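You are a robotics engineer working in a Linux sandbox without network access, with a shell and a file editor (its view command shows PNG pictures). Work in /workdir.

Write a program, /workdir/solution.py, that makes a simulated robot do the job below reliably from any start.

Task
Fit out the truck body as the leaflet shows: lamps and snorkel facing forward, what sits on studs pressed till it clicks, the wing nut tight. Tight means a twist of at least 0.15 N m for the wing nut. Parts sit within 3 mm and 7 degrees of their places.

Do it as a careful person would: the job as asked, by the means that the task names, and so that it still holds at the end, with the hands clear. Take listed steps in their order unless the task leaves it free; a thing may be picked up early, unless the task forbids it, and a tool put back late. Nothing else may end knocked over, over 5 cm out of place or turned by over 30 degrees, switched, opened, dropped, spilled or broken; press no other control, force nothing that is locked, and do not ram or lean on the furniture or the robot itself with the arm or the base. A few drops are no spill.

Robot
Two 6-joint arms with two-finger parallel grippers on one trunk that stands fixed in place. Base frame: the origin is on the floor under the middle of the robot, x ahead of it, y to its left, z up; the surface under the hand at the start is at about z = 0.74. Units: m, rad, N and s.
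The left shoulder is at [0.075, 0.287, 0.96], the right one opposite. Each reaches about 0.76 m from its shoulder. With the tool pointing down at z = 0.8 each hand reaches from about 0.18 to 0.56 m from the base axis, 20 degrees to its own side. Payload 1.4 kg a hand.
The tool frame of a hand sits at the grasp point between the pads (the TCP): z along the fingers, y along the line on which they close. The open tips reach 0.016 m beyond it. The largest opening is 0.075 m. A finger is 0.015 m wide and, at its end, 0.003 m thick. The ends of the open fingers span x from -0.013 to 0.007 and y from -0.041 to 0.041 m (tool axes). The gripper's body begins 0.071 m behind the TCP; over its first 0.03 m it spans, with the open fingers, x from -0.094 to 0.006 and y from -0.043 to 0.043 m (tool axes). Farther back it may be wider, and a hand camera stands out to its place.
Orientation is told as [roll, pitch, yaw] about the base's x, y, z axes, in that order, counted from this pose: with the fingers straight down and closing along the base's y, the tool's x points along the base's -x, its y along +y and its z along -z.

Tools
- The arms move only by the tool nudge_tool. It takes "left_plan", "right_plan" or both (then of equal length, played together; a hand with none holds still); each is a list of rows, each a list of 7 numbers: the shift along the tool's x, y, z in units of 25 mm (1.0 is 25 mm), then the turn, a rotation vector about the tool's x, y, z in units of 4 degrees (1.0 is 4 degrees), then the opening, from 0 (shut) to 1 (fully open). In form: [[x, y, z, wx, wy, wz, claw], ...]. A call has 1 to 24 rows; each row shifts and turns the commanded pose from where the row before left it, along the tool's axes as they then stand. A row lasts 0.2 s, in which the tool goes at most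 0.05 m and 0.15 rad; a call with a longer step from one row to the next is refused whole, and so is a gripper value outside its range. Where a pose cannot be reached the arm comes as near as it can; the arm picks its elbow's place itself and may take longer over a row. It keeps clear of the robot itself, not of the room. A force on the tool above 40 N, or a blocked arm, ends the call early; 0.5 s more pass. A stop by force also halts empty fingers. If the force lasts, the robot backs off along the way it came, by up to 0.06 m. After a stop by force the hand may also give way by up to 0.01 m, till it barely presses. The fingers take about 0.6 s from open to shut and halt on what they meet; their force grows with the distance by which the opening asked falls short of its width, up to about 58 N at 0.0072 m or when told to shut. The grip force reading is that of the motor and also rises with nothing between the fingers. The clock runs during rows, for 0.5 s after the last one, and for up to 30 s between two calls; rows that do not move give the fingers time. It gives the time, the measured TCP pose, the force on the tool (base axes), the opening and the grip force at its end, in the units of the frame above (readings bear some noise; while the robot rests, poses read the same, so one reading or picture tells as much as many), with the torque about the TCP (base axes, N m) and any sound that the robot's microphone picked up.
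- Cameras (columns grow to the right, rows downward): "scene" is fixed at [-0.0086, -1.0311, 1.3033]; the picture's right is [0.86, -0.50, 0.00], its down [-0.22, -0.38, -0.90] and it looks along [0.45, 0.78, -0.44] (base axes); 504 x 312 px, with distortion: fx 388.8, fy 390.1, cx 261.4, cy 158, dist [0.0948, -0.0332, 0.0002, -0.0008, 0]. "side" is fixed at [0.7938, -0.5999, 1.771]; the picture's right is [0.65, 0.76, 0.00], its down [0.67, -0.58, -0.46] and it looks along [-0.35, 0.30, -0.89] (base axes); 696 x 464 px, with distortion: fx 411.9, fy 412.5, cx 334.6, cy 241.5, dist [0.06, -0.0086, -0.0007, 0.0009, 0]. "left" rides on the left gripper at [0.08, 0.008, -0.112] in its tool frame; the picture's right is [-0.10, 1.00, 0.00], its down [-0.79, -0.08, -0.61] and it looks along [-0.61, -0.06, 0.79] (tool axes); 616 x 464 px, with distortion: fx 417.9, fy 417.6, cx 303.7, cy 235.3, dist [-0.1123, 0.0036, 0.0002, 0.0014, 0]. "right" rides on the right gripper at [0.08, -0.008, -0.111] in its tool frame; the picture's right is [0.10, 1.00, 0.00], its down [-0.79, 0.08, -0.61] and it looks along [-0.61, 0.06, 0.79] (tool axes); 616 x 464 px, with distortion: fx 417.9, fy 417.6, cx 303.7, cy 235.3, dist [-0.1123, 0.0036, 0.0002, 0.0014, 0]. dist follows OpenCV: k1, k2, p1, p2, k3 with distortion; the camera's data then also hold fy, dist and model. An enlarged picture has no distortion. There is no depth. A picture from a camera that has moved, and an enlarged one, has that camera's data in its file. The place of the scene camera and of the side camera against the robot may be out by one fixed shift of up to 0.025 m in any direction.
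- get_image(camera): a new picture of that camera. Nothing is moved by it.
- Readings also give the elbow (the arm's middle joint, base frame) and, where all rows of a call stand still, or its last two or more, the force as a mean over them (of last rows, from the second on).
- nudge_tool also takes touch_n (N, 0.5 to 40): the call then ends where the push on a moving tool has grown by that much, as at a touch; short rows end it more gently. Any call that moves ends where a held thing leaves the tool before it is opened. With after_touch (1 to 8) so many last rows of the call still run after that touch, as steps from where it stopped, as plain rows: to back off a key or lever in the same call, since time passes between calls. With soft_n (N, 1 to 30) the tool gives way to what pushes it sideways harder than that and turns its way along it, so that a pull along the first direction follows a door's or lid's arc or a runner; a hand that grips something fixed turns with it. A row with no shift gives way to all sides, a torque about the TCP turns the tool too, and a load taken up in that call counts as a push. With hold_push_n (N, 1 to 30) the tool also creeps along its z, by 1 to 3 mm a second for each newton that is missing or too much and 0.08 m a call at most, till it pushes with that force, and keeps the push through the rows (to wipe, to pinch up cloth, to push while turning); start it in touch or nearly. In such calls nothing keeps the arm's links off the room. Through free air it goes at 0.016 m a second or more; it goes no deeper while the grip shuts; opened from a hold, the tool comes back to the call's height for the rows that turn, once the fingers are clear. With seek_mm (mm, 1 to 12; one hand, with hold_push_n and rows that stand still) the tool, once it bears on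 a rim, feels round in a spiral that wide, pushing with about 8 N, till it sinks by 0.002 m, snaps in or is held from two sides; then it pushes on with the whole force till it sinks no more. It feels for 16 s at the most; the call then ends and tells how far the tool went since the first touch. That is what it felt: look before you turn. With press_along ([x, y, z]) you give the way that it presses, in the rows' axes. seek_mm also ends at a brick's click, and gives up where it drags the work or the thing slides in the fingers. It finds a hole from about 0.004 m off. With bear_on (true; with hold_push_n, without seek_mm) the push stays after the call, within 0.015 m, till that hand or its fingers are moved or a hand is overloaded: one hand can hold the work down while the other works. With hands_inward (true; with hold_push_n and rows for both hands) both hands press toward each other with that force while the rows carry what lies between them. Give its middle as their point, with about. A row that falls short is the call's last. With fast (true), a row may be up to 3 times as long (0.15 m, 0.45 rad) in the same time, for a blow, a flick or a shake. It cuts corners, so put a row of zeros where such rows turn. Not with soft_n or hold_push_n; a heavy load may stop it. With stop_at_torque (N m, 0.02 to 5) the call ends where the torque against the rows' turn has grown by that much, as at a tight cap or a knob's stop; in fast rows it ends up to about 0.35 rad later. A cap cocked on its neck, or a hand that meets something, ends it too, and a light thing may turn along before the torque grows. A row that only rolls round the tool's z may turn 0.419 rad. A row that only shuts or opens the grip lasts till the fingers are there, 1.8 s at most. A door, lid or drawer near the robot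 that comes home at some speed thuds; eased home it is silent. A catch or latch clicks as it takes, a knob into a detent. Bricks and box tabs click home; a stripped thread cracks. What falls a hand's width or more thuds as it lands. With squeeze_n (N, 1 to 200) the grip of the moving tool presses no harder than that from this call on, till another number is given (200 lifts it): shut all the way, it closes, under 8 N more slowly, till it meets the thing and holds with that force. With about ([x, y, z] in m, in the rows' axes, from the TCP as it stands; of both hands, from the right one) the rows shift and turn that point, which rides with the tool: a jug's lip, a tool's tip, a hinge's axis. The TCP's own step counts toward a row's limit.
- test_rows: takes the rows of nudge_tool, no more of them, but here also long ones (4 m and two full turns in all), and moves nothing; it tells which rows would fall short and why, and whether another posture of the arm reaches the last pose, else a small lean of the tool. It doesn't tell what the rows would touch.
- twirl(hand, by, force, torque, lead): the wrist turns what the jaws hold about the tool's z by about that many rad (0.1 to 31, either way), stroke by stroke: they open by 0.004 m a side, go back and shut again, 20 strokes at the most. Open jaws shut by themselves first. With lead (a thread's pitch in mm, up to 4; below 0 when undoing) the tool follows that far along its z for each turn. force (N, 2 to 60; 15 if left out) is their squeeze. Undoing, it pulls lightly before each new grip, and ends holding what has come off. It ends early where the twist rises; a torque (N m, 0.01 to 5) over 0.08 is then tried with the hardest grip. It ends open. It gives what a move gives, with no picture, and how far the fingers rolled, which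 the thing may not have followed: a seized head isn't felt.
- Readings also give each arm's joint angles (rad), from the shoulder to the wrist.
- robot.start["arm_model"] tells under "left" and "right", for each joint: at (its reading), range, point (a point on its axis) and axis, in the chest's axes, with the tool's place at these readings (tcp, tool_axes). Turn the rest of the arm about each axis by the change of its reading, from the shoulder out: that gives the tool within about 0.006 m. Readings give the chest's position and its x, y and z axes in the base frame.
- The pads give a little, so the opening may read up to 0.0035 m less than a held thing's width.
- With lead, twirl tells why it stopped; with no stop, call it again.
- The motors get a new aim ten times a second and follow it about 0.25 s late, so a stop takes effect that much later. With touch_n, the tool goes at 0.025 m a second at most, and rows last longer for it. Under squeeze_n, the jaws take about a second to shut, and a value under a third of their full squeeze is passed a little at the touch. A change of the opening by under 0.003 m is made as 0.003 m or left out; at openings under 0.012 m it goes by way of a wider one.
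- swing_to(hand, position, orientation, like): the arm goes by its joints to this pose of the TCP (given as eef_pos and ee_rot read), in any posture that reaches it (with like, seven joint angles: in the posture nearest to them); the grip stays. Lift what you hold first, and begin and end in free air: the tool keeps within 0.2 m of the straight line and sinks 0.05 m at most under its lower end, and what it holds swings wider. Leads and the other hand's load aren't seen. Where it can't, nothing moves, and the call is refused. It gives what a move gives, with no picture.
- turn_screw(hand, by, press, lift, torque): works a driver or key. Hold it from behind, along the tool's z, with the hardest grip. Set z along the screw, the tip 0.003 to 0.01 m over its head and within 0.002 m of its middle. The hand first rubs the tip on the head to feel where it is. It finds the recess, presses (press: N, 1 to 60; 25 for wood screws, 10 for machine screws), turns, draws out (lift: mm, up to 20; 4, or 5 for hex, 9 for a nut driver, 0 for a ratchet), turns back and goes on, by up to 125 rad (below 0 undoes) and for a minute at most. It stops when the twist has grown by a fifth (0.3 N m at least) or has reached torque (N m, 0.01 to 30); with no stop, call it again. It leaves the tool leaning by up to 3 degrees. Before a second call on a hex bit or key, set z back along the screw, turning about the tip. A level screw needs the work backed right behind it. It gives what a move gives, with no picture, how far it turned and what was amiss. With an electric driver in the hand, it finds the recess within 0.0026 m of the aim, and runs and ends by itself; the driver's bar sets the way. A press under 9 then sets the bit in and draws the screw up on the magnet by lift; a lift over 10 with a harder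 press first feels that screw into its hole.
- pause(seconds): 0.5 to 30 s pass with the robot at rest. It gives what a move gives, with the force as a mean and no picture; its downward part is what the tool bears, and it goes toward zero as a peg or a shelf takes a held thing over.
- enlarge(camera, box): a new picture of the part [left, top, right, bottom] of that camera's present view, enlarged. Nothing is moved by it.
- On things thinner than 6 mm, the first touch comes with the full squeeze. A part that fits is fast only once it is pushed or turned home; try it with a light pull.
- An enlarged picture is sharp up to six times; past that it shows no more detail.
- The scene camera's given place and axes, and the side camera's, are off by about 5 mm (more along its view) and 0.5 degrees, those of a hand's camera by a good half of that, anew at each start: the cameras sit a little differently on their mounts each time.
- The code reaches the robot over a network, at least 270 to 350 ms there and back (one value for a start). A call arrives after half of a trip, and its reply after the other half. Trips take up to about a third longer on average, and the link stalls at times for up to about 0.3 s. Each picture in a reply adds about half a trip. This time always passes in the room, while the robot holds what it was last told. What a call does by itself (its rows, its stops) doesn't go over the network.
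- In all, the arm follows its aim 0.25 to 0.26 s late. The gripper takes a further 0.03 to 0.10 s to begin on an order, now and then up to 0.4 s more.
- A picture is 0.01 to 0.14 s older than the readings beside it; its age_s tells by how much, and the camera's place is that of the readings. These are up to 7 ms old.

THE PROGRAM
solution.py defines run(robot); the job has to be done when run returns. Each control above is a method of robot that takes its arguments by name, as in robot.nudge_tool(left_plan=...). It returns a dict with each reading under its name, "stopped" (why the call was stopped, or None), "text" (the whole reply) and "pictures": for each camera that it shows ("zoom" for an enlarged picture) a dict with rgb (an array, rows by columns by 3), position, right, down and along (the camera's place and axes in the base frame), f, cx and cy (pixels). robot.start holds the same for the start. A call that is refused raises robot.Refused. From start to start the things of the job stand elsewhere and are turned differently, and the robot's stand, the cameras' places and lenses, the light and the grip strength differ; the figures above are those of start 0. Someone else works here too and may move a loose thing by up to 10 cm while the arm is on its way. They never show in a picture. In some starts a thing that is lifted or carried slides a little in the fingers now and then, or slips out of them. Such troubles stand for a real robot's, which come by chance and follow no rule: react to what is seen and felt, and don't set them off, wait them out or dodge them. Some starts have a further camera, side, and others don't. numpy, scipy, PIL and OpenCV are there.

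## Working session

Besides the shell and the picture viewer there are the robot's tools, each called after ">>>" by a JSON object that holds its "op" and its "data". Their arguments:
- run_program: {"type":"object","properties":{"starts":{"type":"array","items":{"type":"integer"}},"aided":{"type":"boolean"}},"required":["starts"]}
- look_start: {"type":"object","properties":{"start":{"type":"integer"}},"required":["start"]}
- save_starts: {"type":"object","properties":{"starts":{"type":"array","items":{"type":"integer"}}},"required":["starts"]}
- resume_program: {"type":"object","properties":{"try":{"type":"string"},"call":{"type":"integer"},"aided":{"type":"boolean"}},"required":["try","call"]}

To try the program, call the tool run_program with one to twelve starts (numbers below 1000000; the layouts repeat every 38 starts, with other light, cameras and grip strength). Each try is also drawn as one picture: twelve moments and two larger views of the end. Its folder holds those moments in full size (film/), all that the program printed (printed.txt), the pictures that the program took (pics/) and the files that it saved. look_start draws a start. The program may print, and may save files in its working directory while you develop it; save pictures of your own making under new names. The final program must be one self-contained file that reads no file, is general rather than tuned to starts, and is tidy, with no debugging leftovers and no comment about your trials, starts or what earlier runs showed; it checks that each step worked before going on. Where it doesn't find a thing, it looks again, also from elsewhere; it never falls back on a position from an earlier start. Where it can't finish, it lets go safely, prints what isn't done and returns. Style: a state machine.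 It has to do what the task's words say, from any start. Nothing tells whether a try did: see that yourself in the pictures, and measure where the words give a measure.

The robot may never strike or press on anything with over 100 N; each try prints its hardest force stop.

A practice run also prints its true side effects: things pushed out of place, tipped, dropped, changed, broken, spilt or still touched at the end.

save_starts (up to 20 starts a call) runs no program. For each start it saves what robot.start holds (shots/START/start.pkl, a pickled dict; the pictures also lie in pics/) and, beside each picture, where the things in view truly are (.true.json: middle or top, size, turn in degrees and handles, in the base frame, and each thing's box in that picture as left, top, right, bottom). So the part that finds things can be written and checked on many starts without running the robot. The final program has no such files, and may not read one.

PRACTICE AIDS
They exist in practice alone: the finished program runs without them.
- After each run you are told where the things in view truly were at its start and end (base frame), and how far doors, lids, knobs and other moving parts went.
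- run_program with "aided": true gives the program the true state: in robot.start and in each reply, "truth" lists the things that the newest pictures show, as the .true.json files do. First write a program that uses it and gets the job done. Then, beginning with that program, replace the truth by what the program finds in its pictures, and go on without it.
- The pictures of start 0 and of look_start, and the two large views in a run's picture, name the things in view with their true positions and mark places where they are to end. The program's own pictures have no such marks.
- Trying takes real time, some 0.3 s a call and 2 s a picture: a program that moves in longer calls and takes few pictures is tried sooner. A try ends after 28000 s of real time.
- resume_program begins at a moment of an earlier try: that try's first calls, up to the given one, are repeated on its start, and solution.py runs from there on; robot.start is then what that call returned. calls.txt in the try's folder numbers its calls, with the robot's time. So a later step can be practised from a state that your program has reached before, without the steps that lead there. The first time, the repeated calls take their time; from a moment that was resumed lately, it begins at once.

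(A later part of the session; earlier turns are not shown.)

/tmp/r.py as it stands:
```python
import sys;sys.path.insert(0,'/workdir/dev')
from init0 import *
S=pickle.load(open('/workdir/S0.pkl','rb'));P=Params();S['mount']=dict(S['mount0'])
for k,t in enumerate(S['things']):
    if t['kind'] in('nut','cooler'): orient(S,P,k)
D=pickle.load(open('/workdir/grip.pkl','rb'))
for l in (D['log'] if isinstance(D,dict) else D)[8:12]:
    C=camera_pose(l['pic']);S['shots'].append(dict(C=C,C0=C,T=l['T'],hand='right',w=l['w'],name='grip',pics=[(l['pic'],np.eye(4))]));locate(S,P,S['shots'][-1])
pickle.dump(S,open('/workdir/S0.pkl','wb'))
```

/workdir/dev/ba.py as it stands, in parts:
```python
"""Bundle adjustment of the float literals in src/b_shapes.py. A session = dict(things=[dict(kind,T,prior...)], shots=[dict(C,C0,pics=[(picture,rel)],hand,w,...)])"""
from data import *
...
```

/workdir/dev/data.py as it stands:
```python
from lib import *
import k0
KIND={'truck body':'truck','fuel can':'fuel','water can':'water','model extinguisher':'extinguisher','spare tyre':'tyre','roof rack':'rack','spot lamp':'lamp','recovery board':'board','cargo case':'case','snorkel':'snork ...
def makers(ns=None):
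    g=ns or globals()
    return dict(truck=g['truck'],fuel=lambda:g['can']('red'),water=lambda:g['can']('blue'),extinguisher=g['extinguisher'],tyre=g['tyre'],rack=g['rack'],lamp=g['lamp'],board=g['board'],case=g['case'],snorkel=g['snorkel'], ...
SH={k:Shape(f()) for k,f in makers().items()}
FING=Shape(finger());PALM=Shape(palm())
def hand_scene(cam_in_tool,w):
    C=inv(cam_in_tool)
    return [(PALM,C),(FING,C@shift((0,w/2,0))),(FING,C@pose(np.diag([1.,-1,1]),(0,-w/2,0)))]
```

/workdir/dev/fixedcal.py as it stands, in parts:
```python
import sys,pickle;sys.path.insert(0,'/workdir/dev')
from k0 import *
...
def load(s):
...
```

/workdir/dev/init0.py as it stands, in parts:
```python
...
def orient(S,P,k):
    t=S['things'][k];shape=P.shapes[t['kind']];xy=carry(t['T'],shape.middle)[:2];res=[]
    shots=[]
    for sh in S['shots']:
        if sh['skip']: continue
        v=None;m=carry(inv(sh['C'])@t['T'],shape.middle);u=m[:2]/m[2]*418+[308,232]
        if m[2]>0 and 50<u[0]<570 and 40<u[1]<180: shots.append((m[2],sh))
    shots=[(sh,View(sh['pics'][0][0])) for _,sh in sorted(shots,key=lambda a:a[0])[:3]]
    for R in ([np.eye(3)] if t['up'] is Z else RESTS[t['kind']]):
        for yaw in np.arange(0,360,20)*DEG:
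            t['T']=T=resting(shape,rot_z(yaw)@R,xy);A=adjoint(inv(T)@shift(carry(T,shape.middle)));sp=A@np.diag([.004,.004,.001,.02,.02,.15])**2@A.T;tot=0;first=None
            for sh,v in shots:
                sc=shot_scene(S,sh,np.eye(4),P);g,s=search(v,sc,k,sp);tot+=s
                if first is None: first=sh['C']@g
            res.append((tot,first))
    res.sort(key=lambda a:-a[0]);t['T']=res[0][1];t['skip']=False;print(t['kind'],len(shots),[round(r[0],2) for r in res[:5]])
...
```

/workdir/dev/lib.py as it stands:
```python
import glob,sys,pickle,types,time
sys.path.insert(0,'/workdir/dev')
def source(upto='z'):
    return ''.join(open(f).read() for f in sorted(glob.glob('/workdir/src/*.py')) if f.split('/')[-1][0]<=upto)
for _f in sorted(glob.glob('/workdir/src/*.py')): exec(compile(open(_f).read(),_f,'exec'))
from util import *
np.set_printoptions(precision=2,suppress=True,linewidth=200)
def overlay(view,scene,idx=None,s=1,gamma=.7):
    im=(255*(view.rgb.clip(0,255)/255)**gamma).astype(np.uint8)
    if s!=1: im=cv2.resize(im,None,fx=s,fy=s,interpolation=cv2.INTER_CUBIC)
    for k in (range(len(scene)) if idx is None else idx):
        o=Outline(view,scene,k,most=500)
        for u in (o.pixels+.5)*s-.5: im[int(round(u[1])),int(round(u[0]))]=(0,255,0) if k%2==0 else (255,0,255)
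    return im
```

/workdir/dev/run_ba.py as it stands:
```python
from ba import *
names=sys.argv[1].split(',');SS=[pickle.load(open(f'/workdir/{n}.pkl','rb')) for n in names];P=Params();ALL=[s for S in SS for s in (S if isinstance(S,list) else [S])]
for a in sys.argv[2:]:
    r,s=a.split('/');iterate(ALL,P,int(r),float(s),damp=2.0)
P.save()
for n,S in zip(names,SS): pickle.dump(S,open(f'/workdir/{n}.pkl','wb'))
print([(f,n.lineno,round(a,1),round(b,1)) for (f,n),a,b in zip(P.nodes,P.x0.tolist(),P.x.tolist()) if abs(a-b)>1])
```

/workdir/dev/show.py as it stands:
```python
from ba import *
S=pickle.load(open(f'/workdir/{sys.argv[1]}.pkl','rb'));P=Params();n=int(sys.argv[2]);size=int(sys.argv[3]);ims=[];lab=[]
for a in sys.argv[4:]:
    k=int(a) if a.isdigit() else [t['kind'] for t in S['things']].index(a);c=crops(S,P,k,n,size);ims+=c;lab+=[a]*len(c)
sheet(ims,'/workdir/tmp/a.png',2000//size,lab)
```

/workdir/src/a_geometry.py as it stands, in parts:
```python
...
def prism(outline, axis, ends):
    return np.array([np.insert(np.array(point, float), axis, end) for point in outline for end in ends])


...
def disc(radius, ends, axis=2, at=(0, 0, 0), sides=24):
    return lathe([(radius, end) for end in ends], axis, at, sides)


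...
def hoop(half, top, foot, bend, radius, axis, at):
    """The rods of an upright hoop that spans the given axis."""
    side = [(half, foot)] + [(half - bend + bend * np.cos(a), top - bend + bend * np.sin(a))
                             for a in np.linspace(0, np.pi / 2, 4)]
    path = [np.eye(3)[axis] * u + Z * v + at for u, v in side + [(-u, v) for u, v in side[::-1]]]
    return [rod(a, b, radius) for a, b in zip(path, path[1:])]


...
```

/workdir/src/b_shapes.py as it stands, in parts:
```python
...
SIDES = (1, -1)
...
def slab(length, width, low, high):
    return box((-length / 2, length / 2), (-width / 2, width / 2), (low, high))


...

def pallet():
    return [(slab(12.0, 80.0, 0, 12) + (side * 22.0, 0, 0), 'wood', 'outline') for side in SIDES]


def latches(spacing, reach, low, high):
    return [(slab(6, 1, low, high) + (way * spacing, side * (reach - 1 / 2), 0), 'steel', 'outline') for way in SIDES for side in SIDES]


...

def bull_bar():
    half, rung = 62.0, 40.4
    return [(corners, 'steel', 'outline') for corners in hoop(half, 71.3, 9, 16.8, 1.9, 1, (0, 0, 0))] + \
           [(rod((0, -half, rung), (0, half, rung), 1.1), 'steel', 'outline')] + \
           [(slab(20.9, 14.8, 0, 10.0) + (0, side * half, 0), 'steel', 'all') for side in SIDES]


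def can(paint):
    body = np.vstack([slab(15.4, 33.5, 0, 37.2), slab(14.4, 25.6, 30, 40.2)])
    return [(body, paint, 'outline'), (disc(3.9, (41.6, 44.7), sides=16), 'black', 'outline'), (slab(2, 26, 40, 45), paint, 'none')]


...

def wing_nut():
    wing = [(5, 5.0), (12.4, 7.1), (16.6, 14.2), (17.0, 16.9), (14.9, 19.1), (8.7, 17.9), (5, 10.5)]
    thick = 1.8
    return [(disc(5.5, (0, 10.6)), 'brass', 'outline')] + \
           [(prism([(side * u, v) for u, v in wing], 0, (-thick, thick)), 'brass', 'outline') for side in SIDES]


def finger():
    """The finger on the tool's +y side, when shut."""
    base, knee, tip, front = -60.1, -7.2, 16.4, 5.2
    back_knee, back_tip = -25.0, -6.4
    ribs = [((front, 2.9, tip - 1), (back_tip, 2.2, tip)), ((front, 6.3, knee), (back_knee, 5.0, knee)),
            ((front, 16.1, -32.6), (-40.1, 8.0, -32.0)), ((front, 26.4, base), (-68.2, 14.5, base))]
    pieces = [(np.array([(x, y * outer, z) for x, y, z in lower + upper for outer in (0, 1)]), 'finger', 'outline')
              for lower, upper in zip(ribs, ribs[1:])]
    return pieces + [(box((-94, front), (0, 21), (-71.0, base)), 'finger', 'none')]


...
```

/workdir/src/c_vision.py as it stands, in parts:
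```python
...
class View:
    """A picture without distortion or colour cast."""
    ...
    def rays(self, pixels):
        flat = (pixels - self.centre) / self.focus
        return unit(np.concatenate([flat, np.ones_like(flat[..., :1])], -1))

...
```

View /workdir/tmp/a.png

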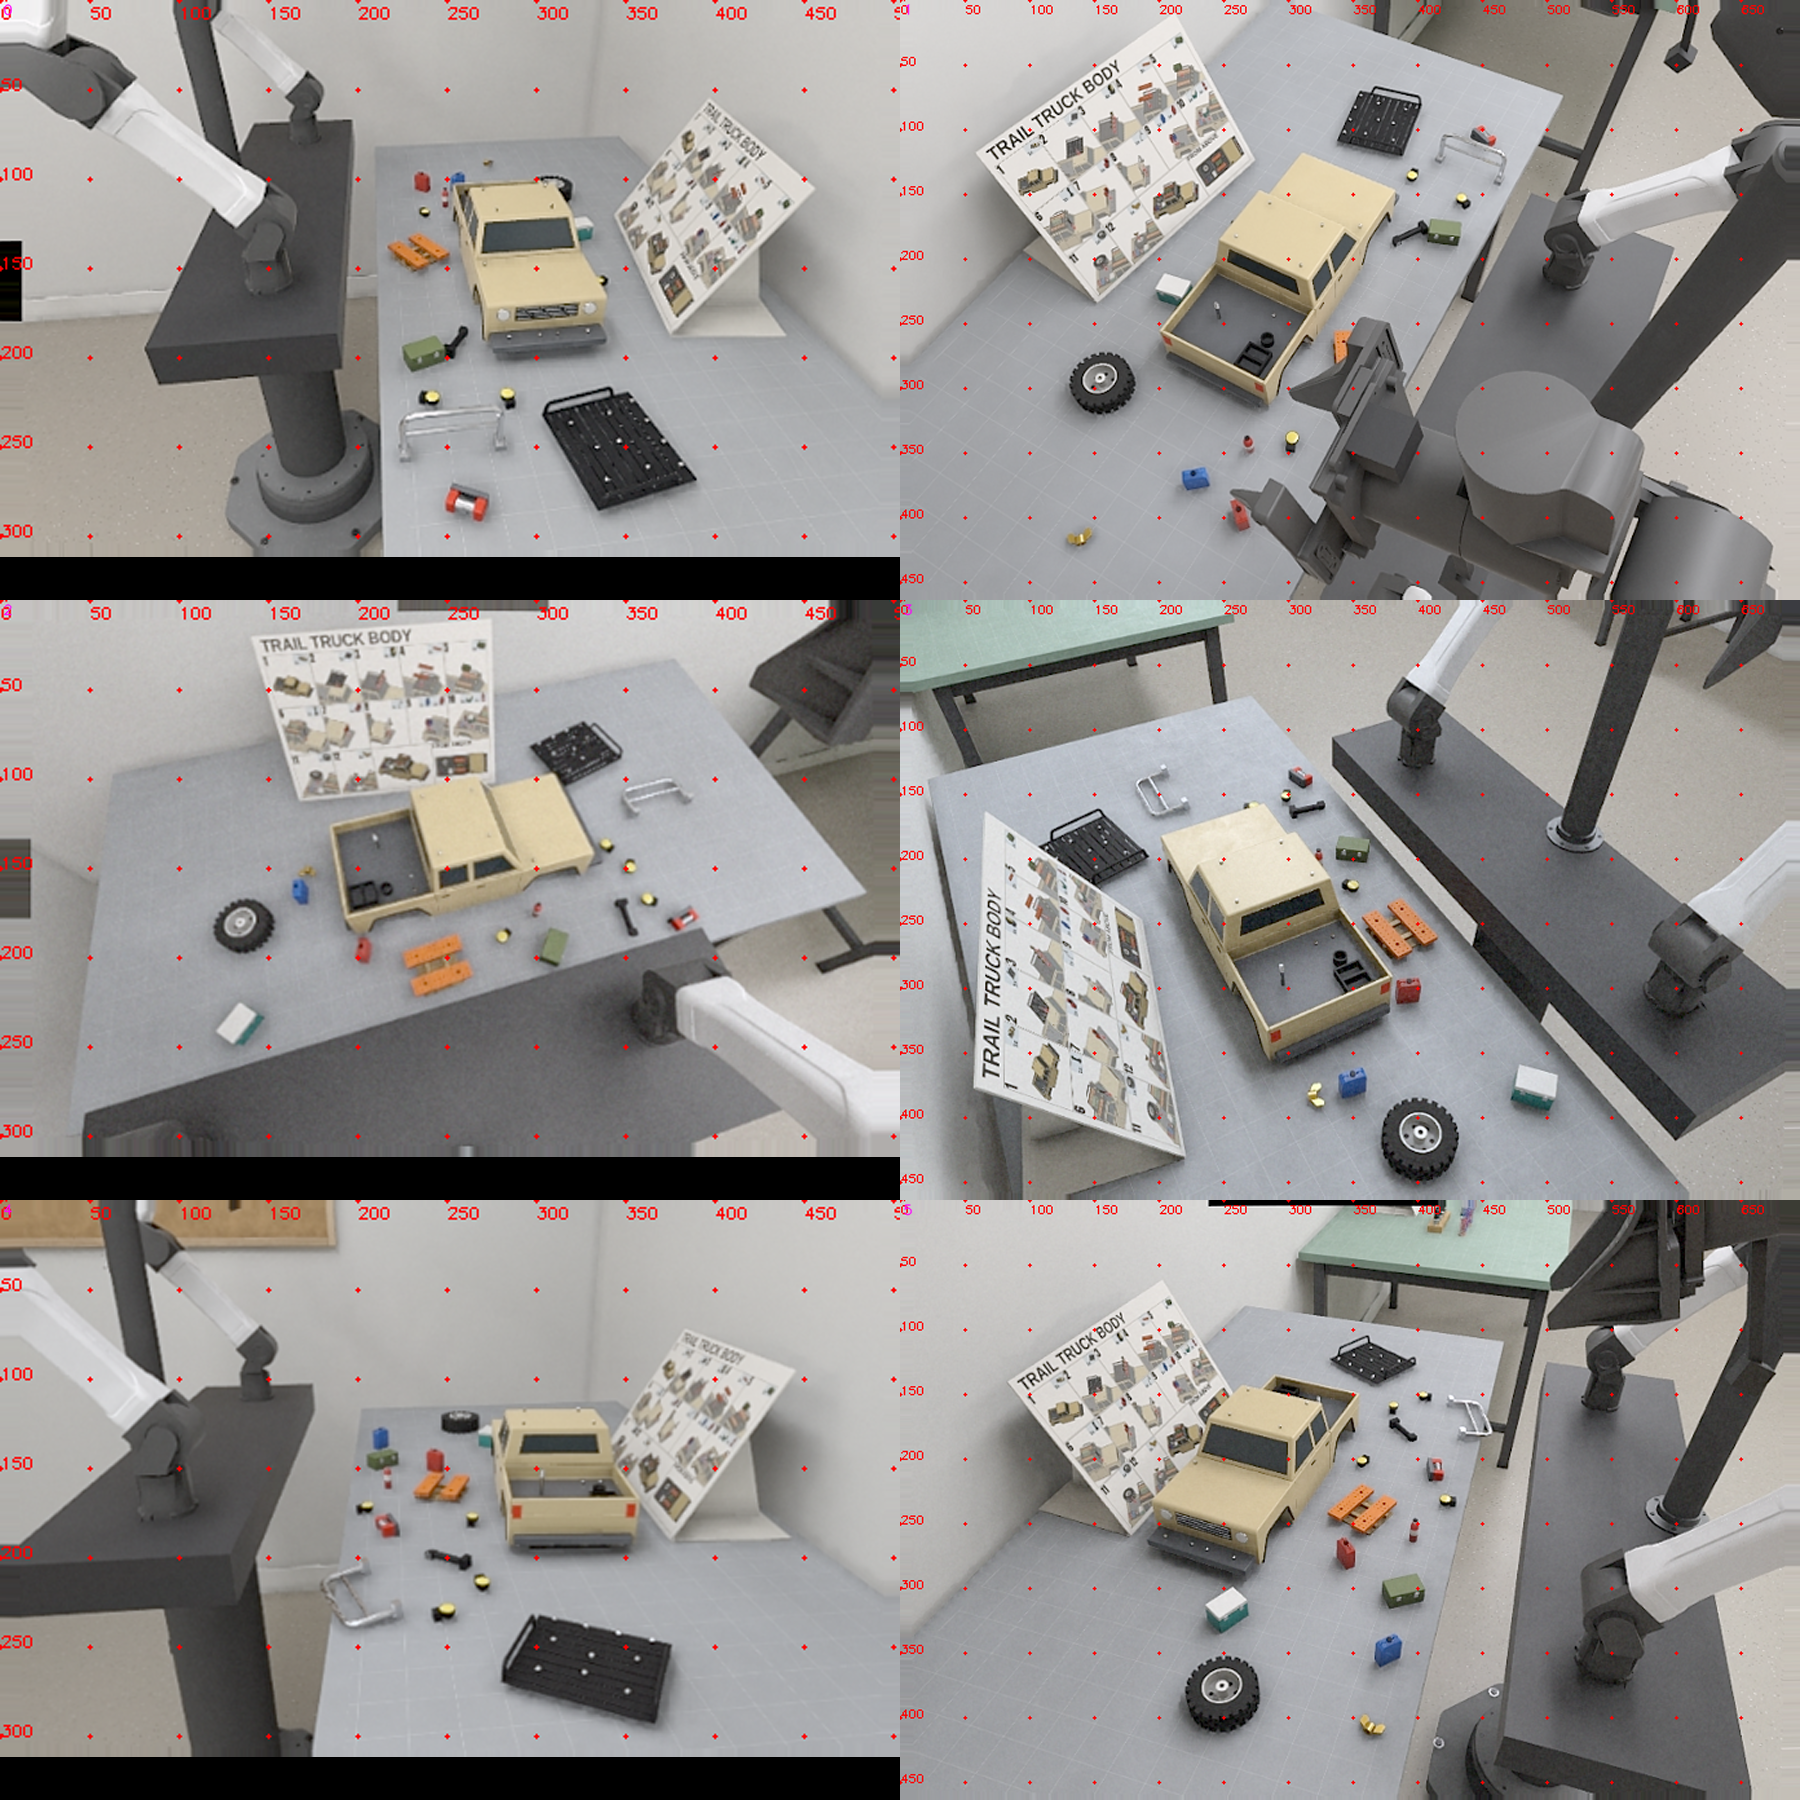

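```bash
cd /workdir && export OMP_NUM_THREADS=1 OPENBLAS_NUM_THREADS=1 && cat > /tmp/v.py <<'E'
import sys;sys.path.insert(0,'/workdir/dev')
from data import *
import fixedcal
np.set_printoptions(precision=3)
D={s:fixedcal.load(s)['log'] for s in(1,13,21)}
def ray(s,c,u):
    l=D[s][20*c];v=View(l['p']);u=(np.array(u,float)-[900*c,600*[1,13,21].index(s)])*v.size[0]/900;return l['C'][:3,3],l['C'][:3,:3]@v.rays(u)
def tri(s,a,b):
    R=[ray(s,0,a),ray(s,1,b)];M=[np.eye(3)-np.outer(d,d) for _,d in R];return np.linalg.solve(sum(M),sum(m@o for m,(o,_) in zip(M,R)))
def pl(s,c,u,z): o,d=ray(s,c,u);return o+d*(z-o[2])/d[2]
for n,a,b in(('TL',(709,98),(975,152)),('TR',(816,188),(1178,15)),('BR',(672,336),(1255,165)),('BL',(615,210),(1097,305))): print(1,n,tri(1,a,b))
for n,a,b in(('TL',(251,633),(974,1087)),('TR',(492,617),(986,813)),('BL',(299,801),(1184,1158))): print(13,n,tri(13,a,b))
for n,a,b in(('TL',(683,1329),(1008,1380)),('TR',(796,1369),(1166,1282))): print(21,n,tri(21,a,b))
print(21,pl(21,0,(676,1541),.74),pl(21,1,(1131,1535),.74),'base',pl(21,0,(791,1540),.74),pl(1,0,(787,335),.74))
print('plat',tri(13,(84,1113),(1697,1112)),tri(13,(704,928),(1333,738)),tri(21,(237,1568),(1546,1363)),pl(1,0,(336,345),.893),pl(1,0,(145,347),.893),pl(1,0,(352,120),.893),pl(13,1,(1697,1112),.893),pl(13,1,(1333,738),.893),pl(13,1,(1577,835),.893))
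print('table',pl(13,0,(113,773),.74),pl(13,0,(677,658),.74),pl(13,0,(866,891),.74),pl(1,0,(375,146),.74),pl(1,0,(619,136),.74),pl(1,1,(1563,95),.74),pl(21,0,(360,1409),.74),pl(21,1,(1503,1340),.74),pl(21,1,(1240,1305),.74))
E
python /tmp/v.py
```

```text
1 TL [0.891 0.029 0.999]
1 TR [ 0.83  -0.391  0.999]
1 BR [ 0.686 -0.364  0.733]
1 BL [0.738 0.055 0.747]
13 TL [0.828 0.127 1.002]
13 TR [ 0.755 -0.286  1.001]
13 BL [0.68  0.153 0.739]
21 TL [0.933 0.173 1.004]
21 TR [ 0.908 -0.248  1.   ]
21 [ 0.776 -0.233  0.74 ] [0.784 0.18  0.74 ] base [ 0.955 -0.25   0.74 ] [ 0.873 -0.395  0.74 ]
plat [0.163 0.428 0.859] [ 0.159 -0.435  0.854] [ 0.168 -0.444  0.845] [ 0.171 -0.501  0.893] [-0.056 -0.472  0.893] [0.172 0.323 0.893] [0.188 0.435 0.893] [ 0.188 -0.377  0.893] [-0.011  0.032  0.893]
table [0.873 0.536 0.74 ] [ 0.871 -0.858  0.74 ] [ 0.16 -0.85  0.74] [0.214 0.552 0.74 ] [0.926 0.525 0.74 ] [ 0.211 -0.849  0.74 ] [0.259 0.638 0.74 ] [ 0.261 -0.744  0.74 ] [ 0.976 -0.719  0.74 ]
```

```bash
cd /workdir && export OMP_NUM_THREADS=1 OPENBLAS_NUM_THREADS=1
python - <<'E'
import re
s=open('src/b_shapes.py').read()
a=s.index('def bull_bar');b=s.index('def can(')
s=s[:a]+'''def bull_bar():
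    half, rung = 62.0, 42.0
    return [(corners, 'steel', 'outline') for corners in hoop(half, 72.0, 9, 16.0, 4, 1, (0, 0, 0))] + \\
           [(rod((0, -half, rung), (0, half, rung), 5 / 2), 'steel', 'outline')] + \\
           [(slab(22.0, 14.0, 0, 10.0) + (0, side * half, 0), 'steel', 'all') for side in SIDES]


'''+s[b:]
a=s.index('def wing_nut');b=s.index('def finger(')
s=s[:a]+'''def wing_nut():
    wing = [(5, 2.0), (15.0, 9.0), (16.5, 13.0), (16.5, 18.0), (14.5, 20.0), (10.0, 18.5), (5, 10.0)]
    thick = 1.3
    return [(disc(6.5, (0, 11.0)), 'brass', 'outline')] + \\
           [(prism([(side * u, v) for u, v in wing], 0, (-thick, thick)), 'brass', 'outline') for side in SIDES]


def leaflet():
    return [(prism([(0, 0), (2, 0), (151, 259), (149, 260)], 1, (-212, 212)), 'white', 'outline'),
            (prism([(6, 0), (180, 0), (130, 215)], 1, (-190, 190)), 'white', 'none')]


'''+s[b:]
a=s.index('def pallet');b=s.index('def latches(')
s=s[:a]+'''def pallet():
    return [(slab(64, 80, 0, 4), 'wood', 'outline')] + [(slab(7, 80, 4, 12) + (side * 16, 0, 0), 'wood', 'outline') for side in SIDES]


'''+s[b:]
open('src/b_shapes.py','w').write(s)
E
sed -i "s/if t\['up'\] is Z else/if t['kind'] not in RESTS else/" dev/init0.py; cd dev; python /tmp/r.py; time python run_ba.py S0,F 6/2 5/1.5 4/1.2 4/1 && python show.py S0 4 330 nut bull_bar 6 && sed -n '/def finger/,$p' ../src/b_shapes.py
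```

```text
cooler 3 [np.float64(1.43), np.float64(1.42), np.float64(1.39), np.float64(1.38), np.float64(1.35)]
nut 3 [np.float64(1.5), np.float64(1.43), np.float64(1.33), np.float64(1.31), np.float64(0.88)]
grid:0.87/0.00 truck:0.81/0.39 rack:0.86/0.72 case:0.83/0.30 snorkel:0.87/0.21 bull_bar:0.81/0.80 finger:0.67/0.52 lamp:0.77/0.35 board:0.80/0.29 winch:0.77/0.35 fuel:0.80/0.30 tyre:0.86/0.52 water:0.85/0.21 cooler:0.81/0.73 nut:0.71/1.12 extinguisher:0.79/0.35 dmax 2.36
grid:0.87/0.00 truck:0.80/0.35 rack:0.84/0.73 case:0.82/0.30 snorkel:0.87/0.20 bull_bar:0.76/0.75 finger:0.67/0.42 lamp:0.75/0.32 board:0.79/0.26 winch:0.76/0.30 fuel:0.80/0.26 tyre:0.85/0.41 water:0.85/0.20 cooler:0.81/0.46 nut:0.72/0.83 extinguisher:0.78/0.36 dmax 2.13
grid:0.87/0.00 truck:0.78/0.32 rack:0.81/0.68 case:0.81/0.30 snorkel:0.86/0.18 bull_bar:0.71/0.69 finger:0.67/0.36 lamp:0.74/0.30 board:0.78/0.24 winch:0.74/0.28 fuel:0.79/0.24 tyre:0.84/0.39 water:0.84/0.19 cooler:0.81/0.37 nut:0.74/0.49 extinguisher:0.76/0.35 dmax 1.14
grid:0.87/0.00 truck:0.76/0.31 rack:0.78/0.61 case:0.80/0.31 snorkel:0.86/0.18 bull_bar:0.67/0.60 finger:0.67/0.28 lamp:0.73/0.29 board:0.77/0.22 winch:0.73/0.26 fuel:0.79/0.22 tyre:0.82/0.33 water:0.83/0.17 cooler:0.80/0.28 nut:0.74/0.35 extinguisher:0.75/0.32 dmax 1.05
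[('truck_cab', 22, 88.4, 86.6), ('truck_cab', 28, 88.6, 91.4), ('truck_cab', 29, 20.4, 21.6), ('truck_cab', 29, 15.0, 14.0), ('wing_nut', 168, 9.0, 7.8), ('wing_nut', 168, 16.5, 15.5), ('wing_nut', 168, 14.5, 13.4), ('wing_nut', 168, 20.0, 18.6), ('finger', 184, 14.5, 17.3), ('finger', 184, 40.1, 38.8), ('finger', 184, 32.0, 30.6), ('finger', 184, 68.2, 64.0)]
def finger():
    """The finger on the tool's +y side, when shut."""
    base, knee, tip, front = -59.9, -8.1, 16.1, 5.6
    back_knee, back_tip = -25.0, -6.1
    ribs = [((front, 2.8, tip - 1), (back_tip, 2.2, tip)), ((front, 6.4, knee), (back_knee, 5.0, knee)),
            ((front, 15.9, -32.2), (-38.8, 8.0, -30.6)), ((front, 26.6, base), (-64.0, 17.3, base))]
    pieces = [(np.array([(x, y * outer, z) for x, y, z in lower + upper for outer in (0, 1)]), 'finger', 'outline')
              for lower, upper in zip(ribs, ribs[1:])]
    return pieces + [(box((-94, front), (0, 21), (-71.0, base)), 'finger', 'none')]


def palm():
    return [(box((-80, -8), (-48, 48), (-92, -78)), 'finger', 'none'), (box((-80, 5), (-45, 45), (-80, -68)), 'finger', 'none'),
            (disc(29, (-200, -90), at=(-44, 0, 0), sides=12), 'finger', 'none')]
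real	1m21.239s
user	1m22.270s
sys	0m1.049s
```

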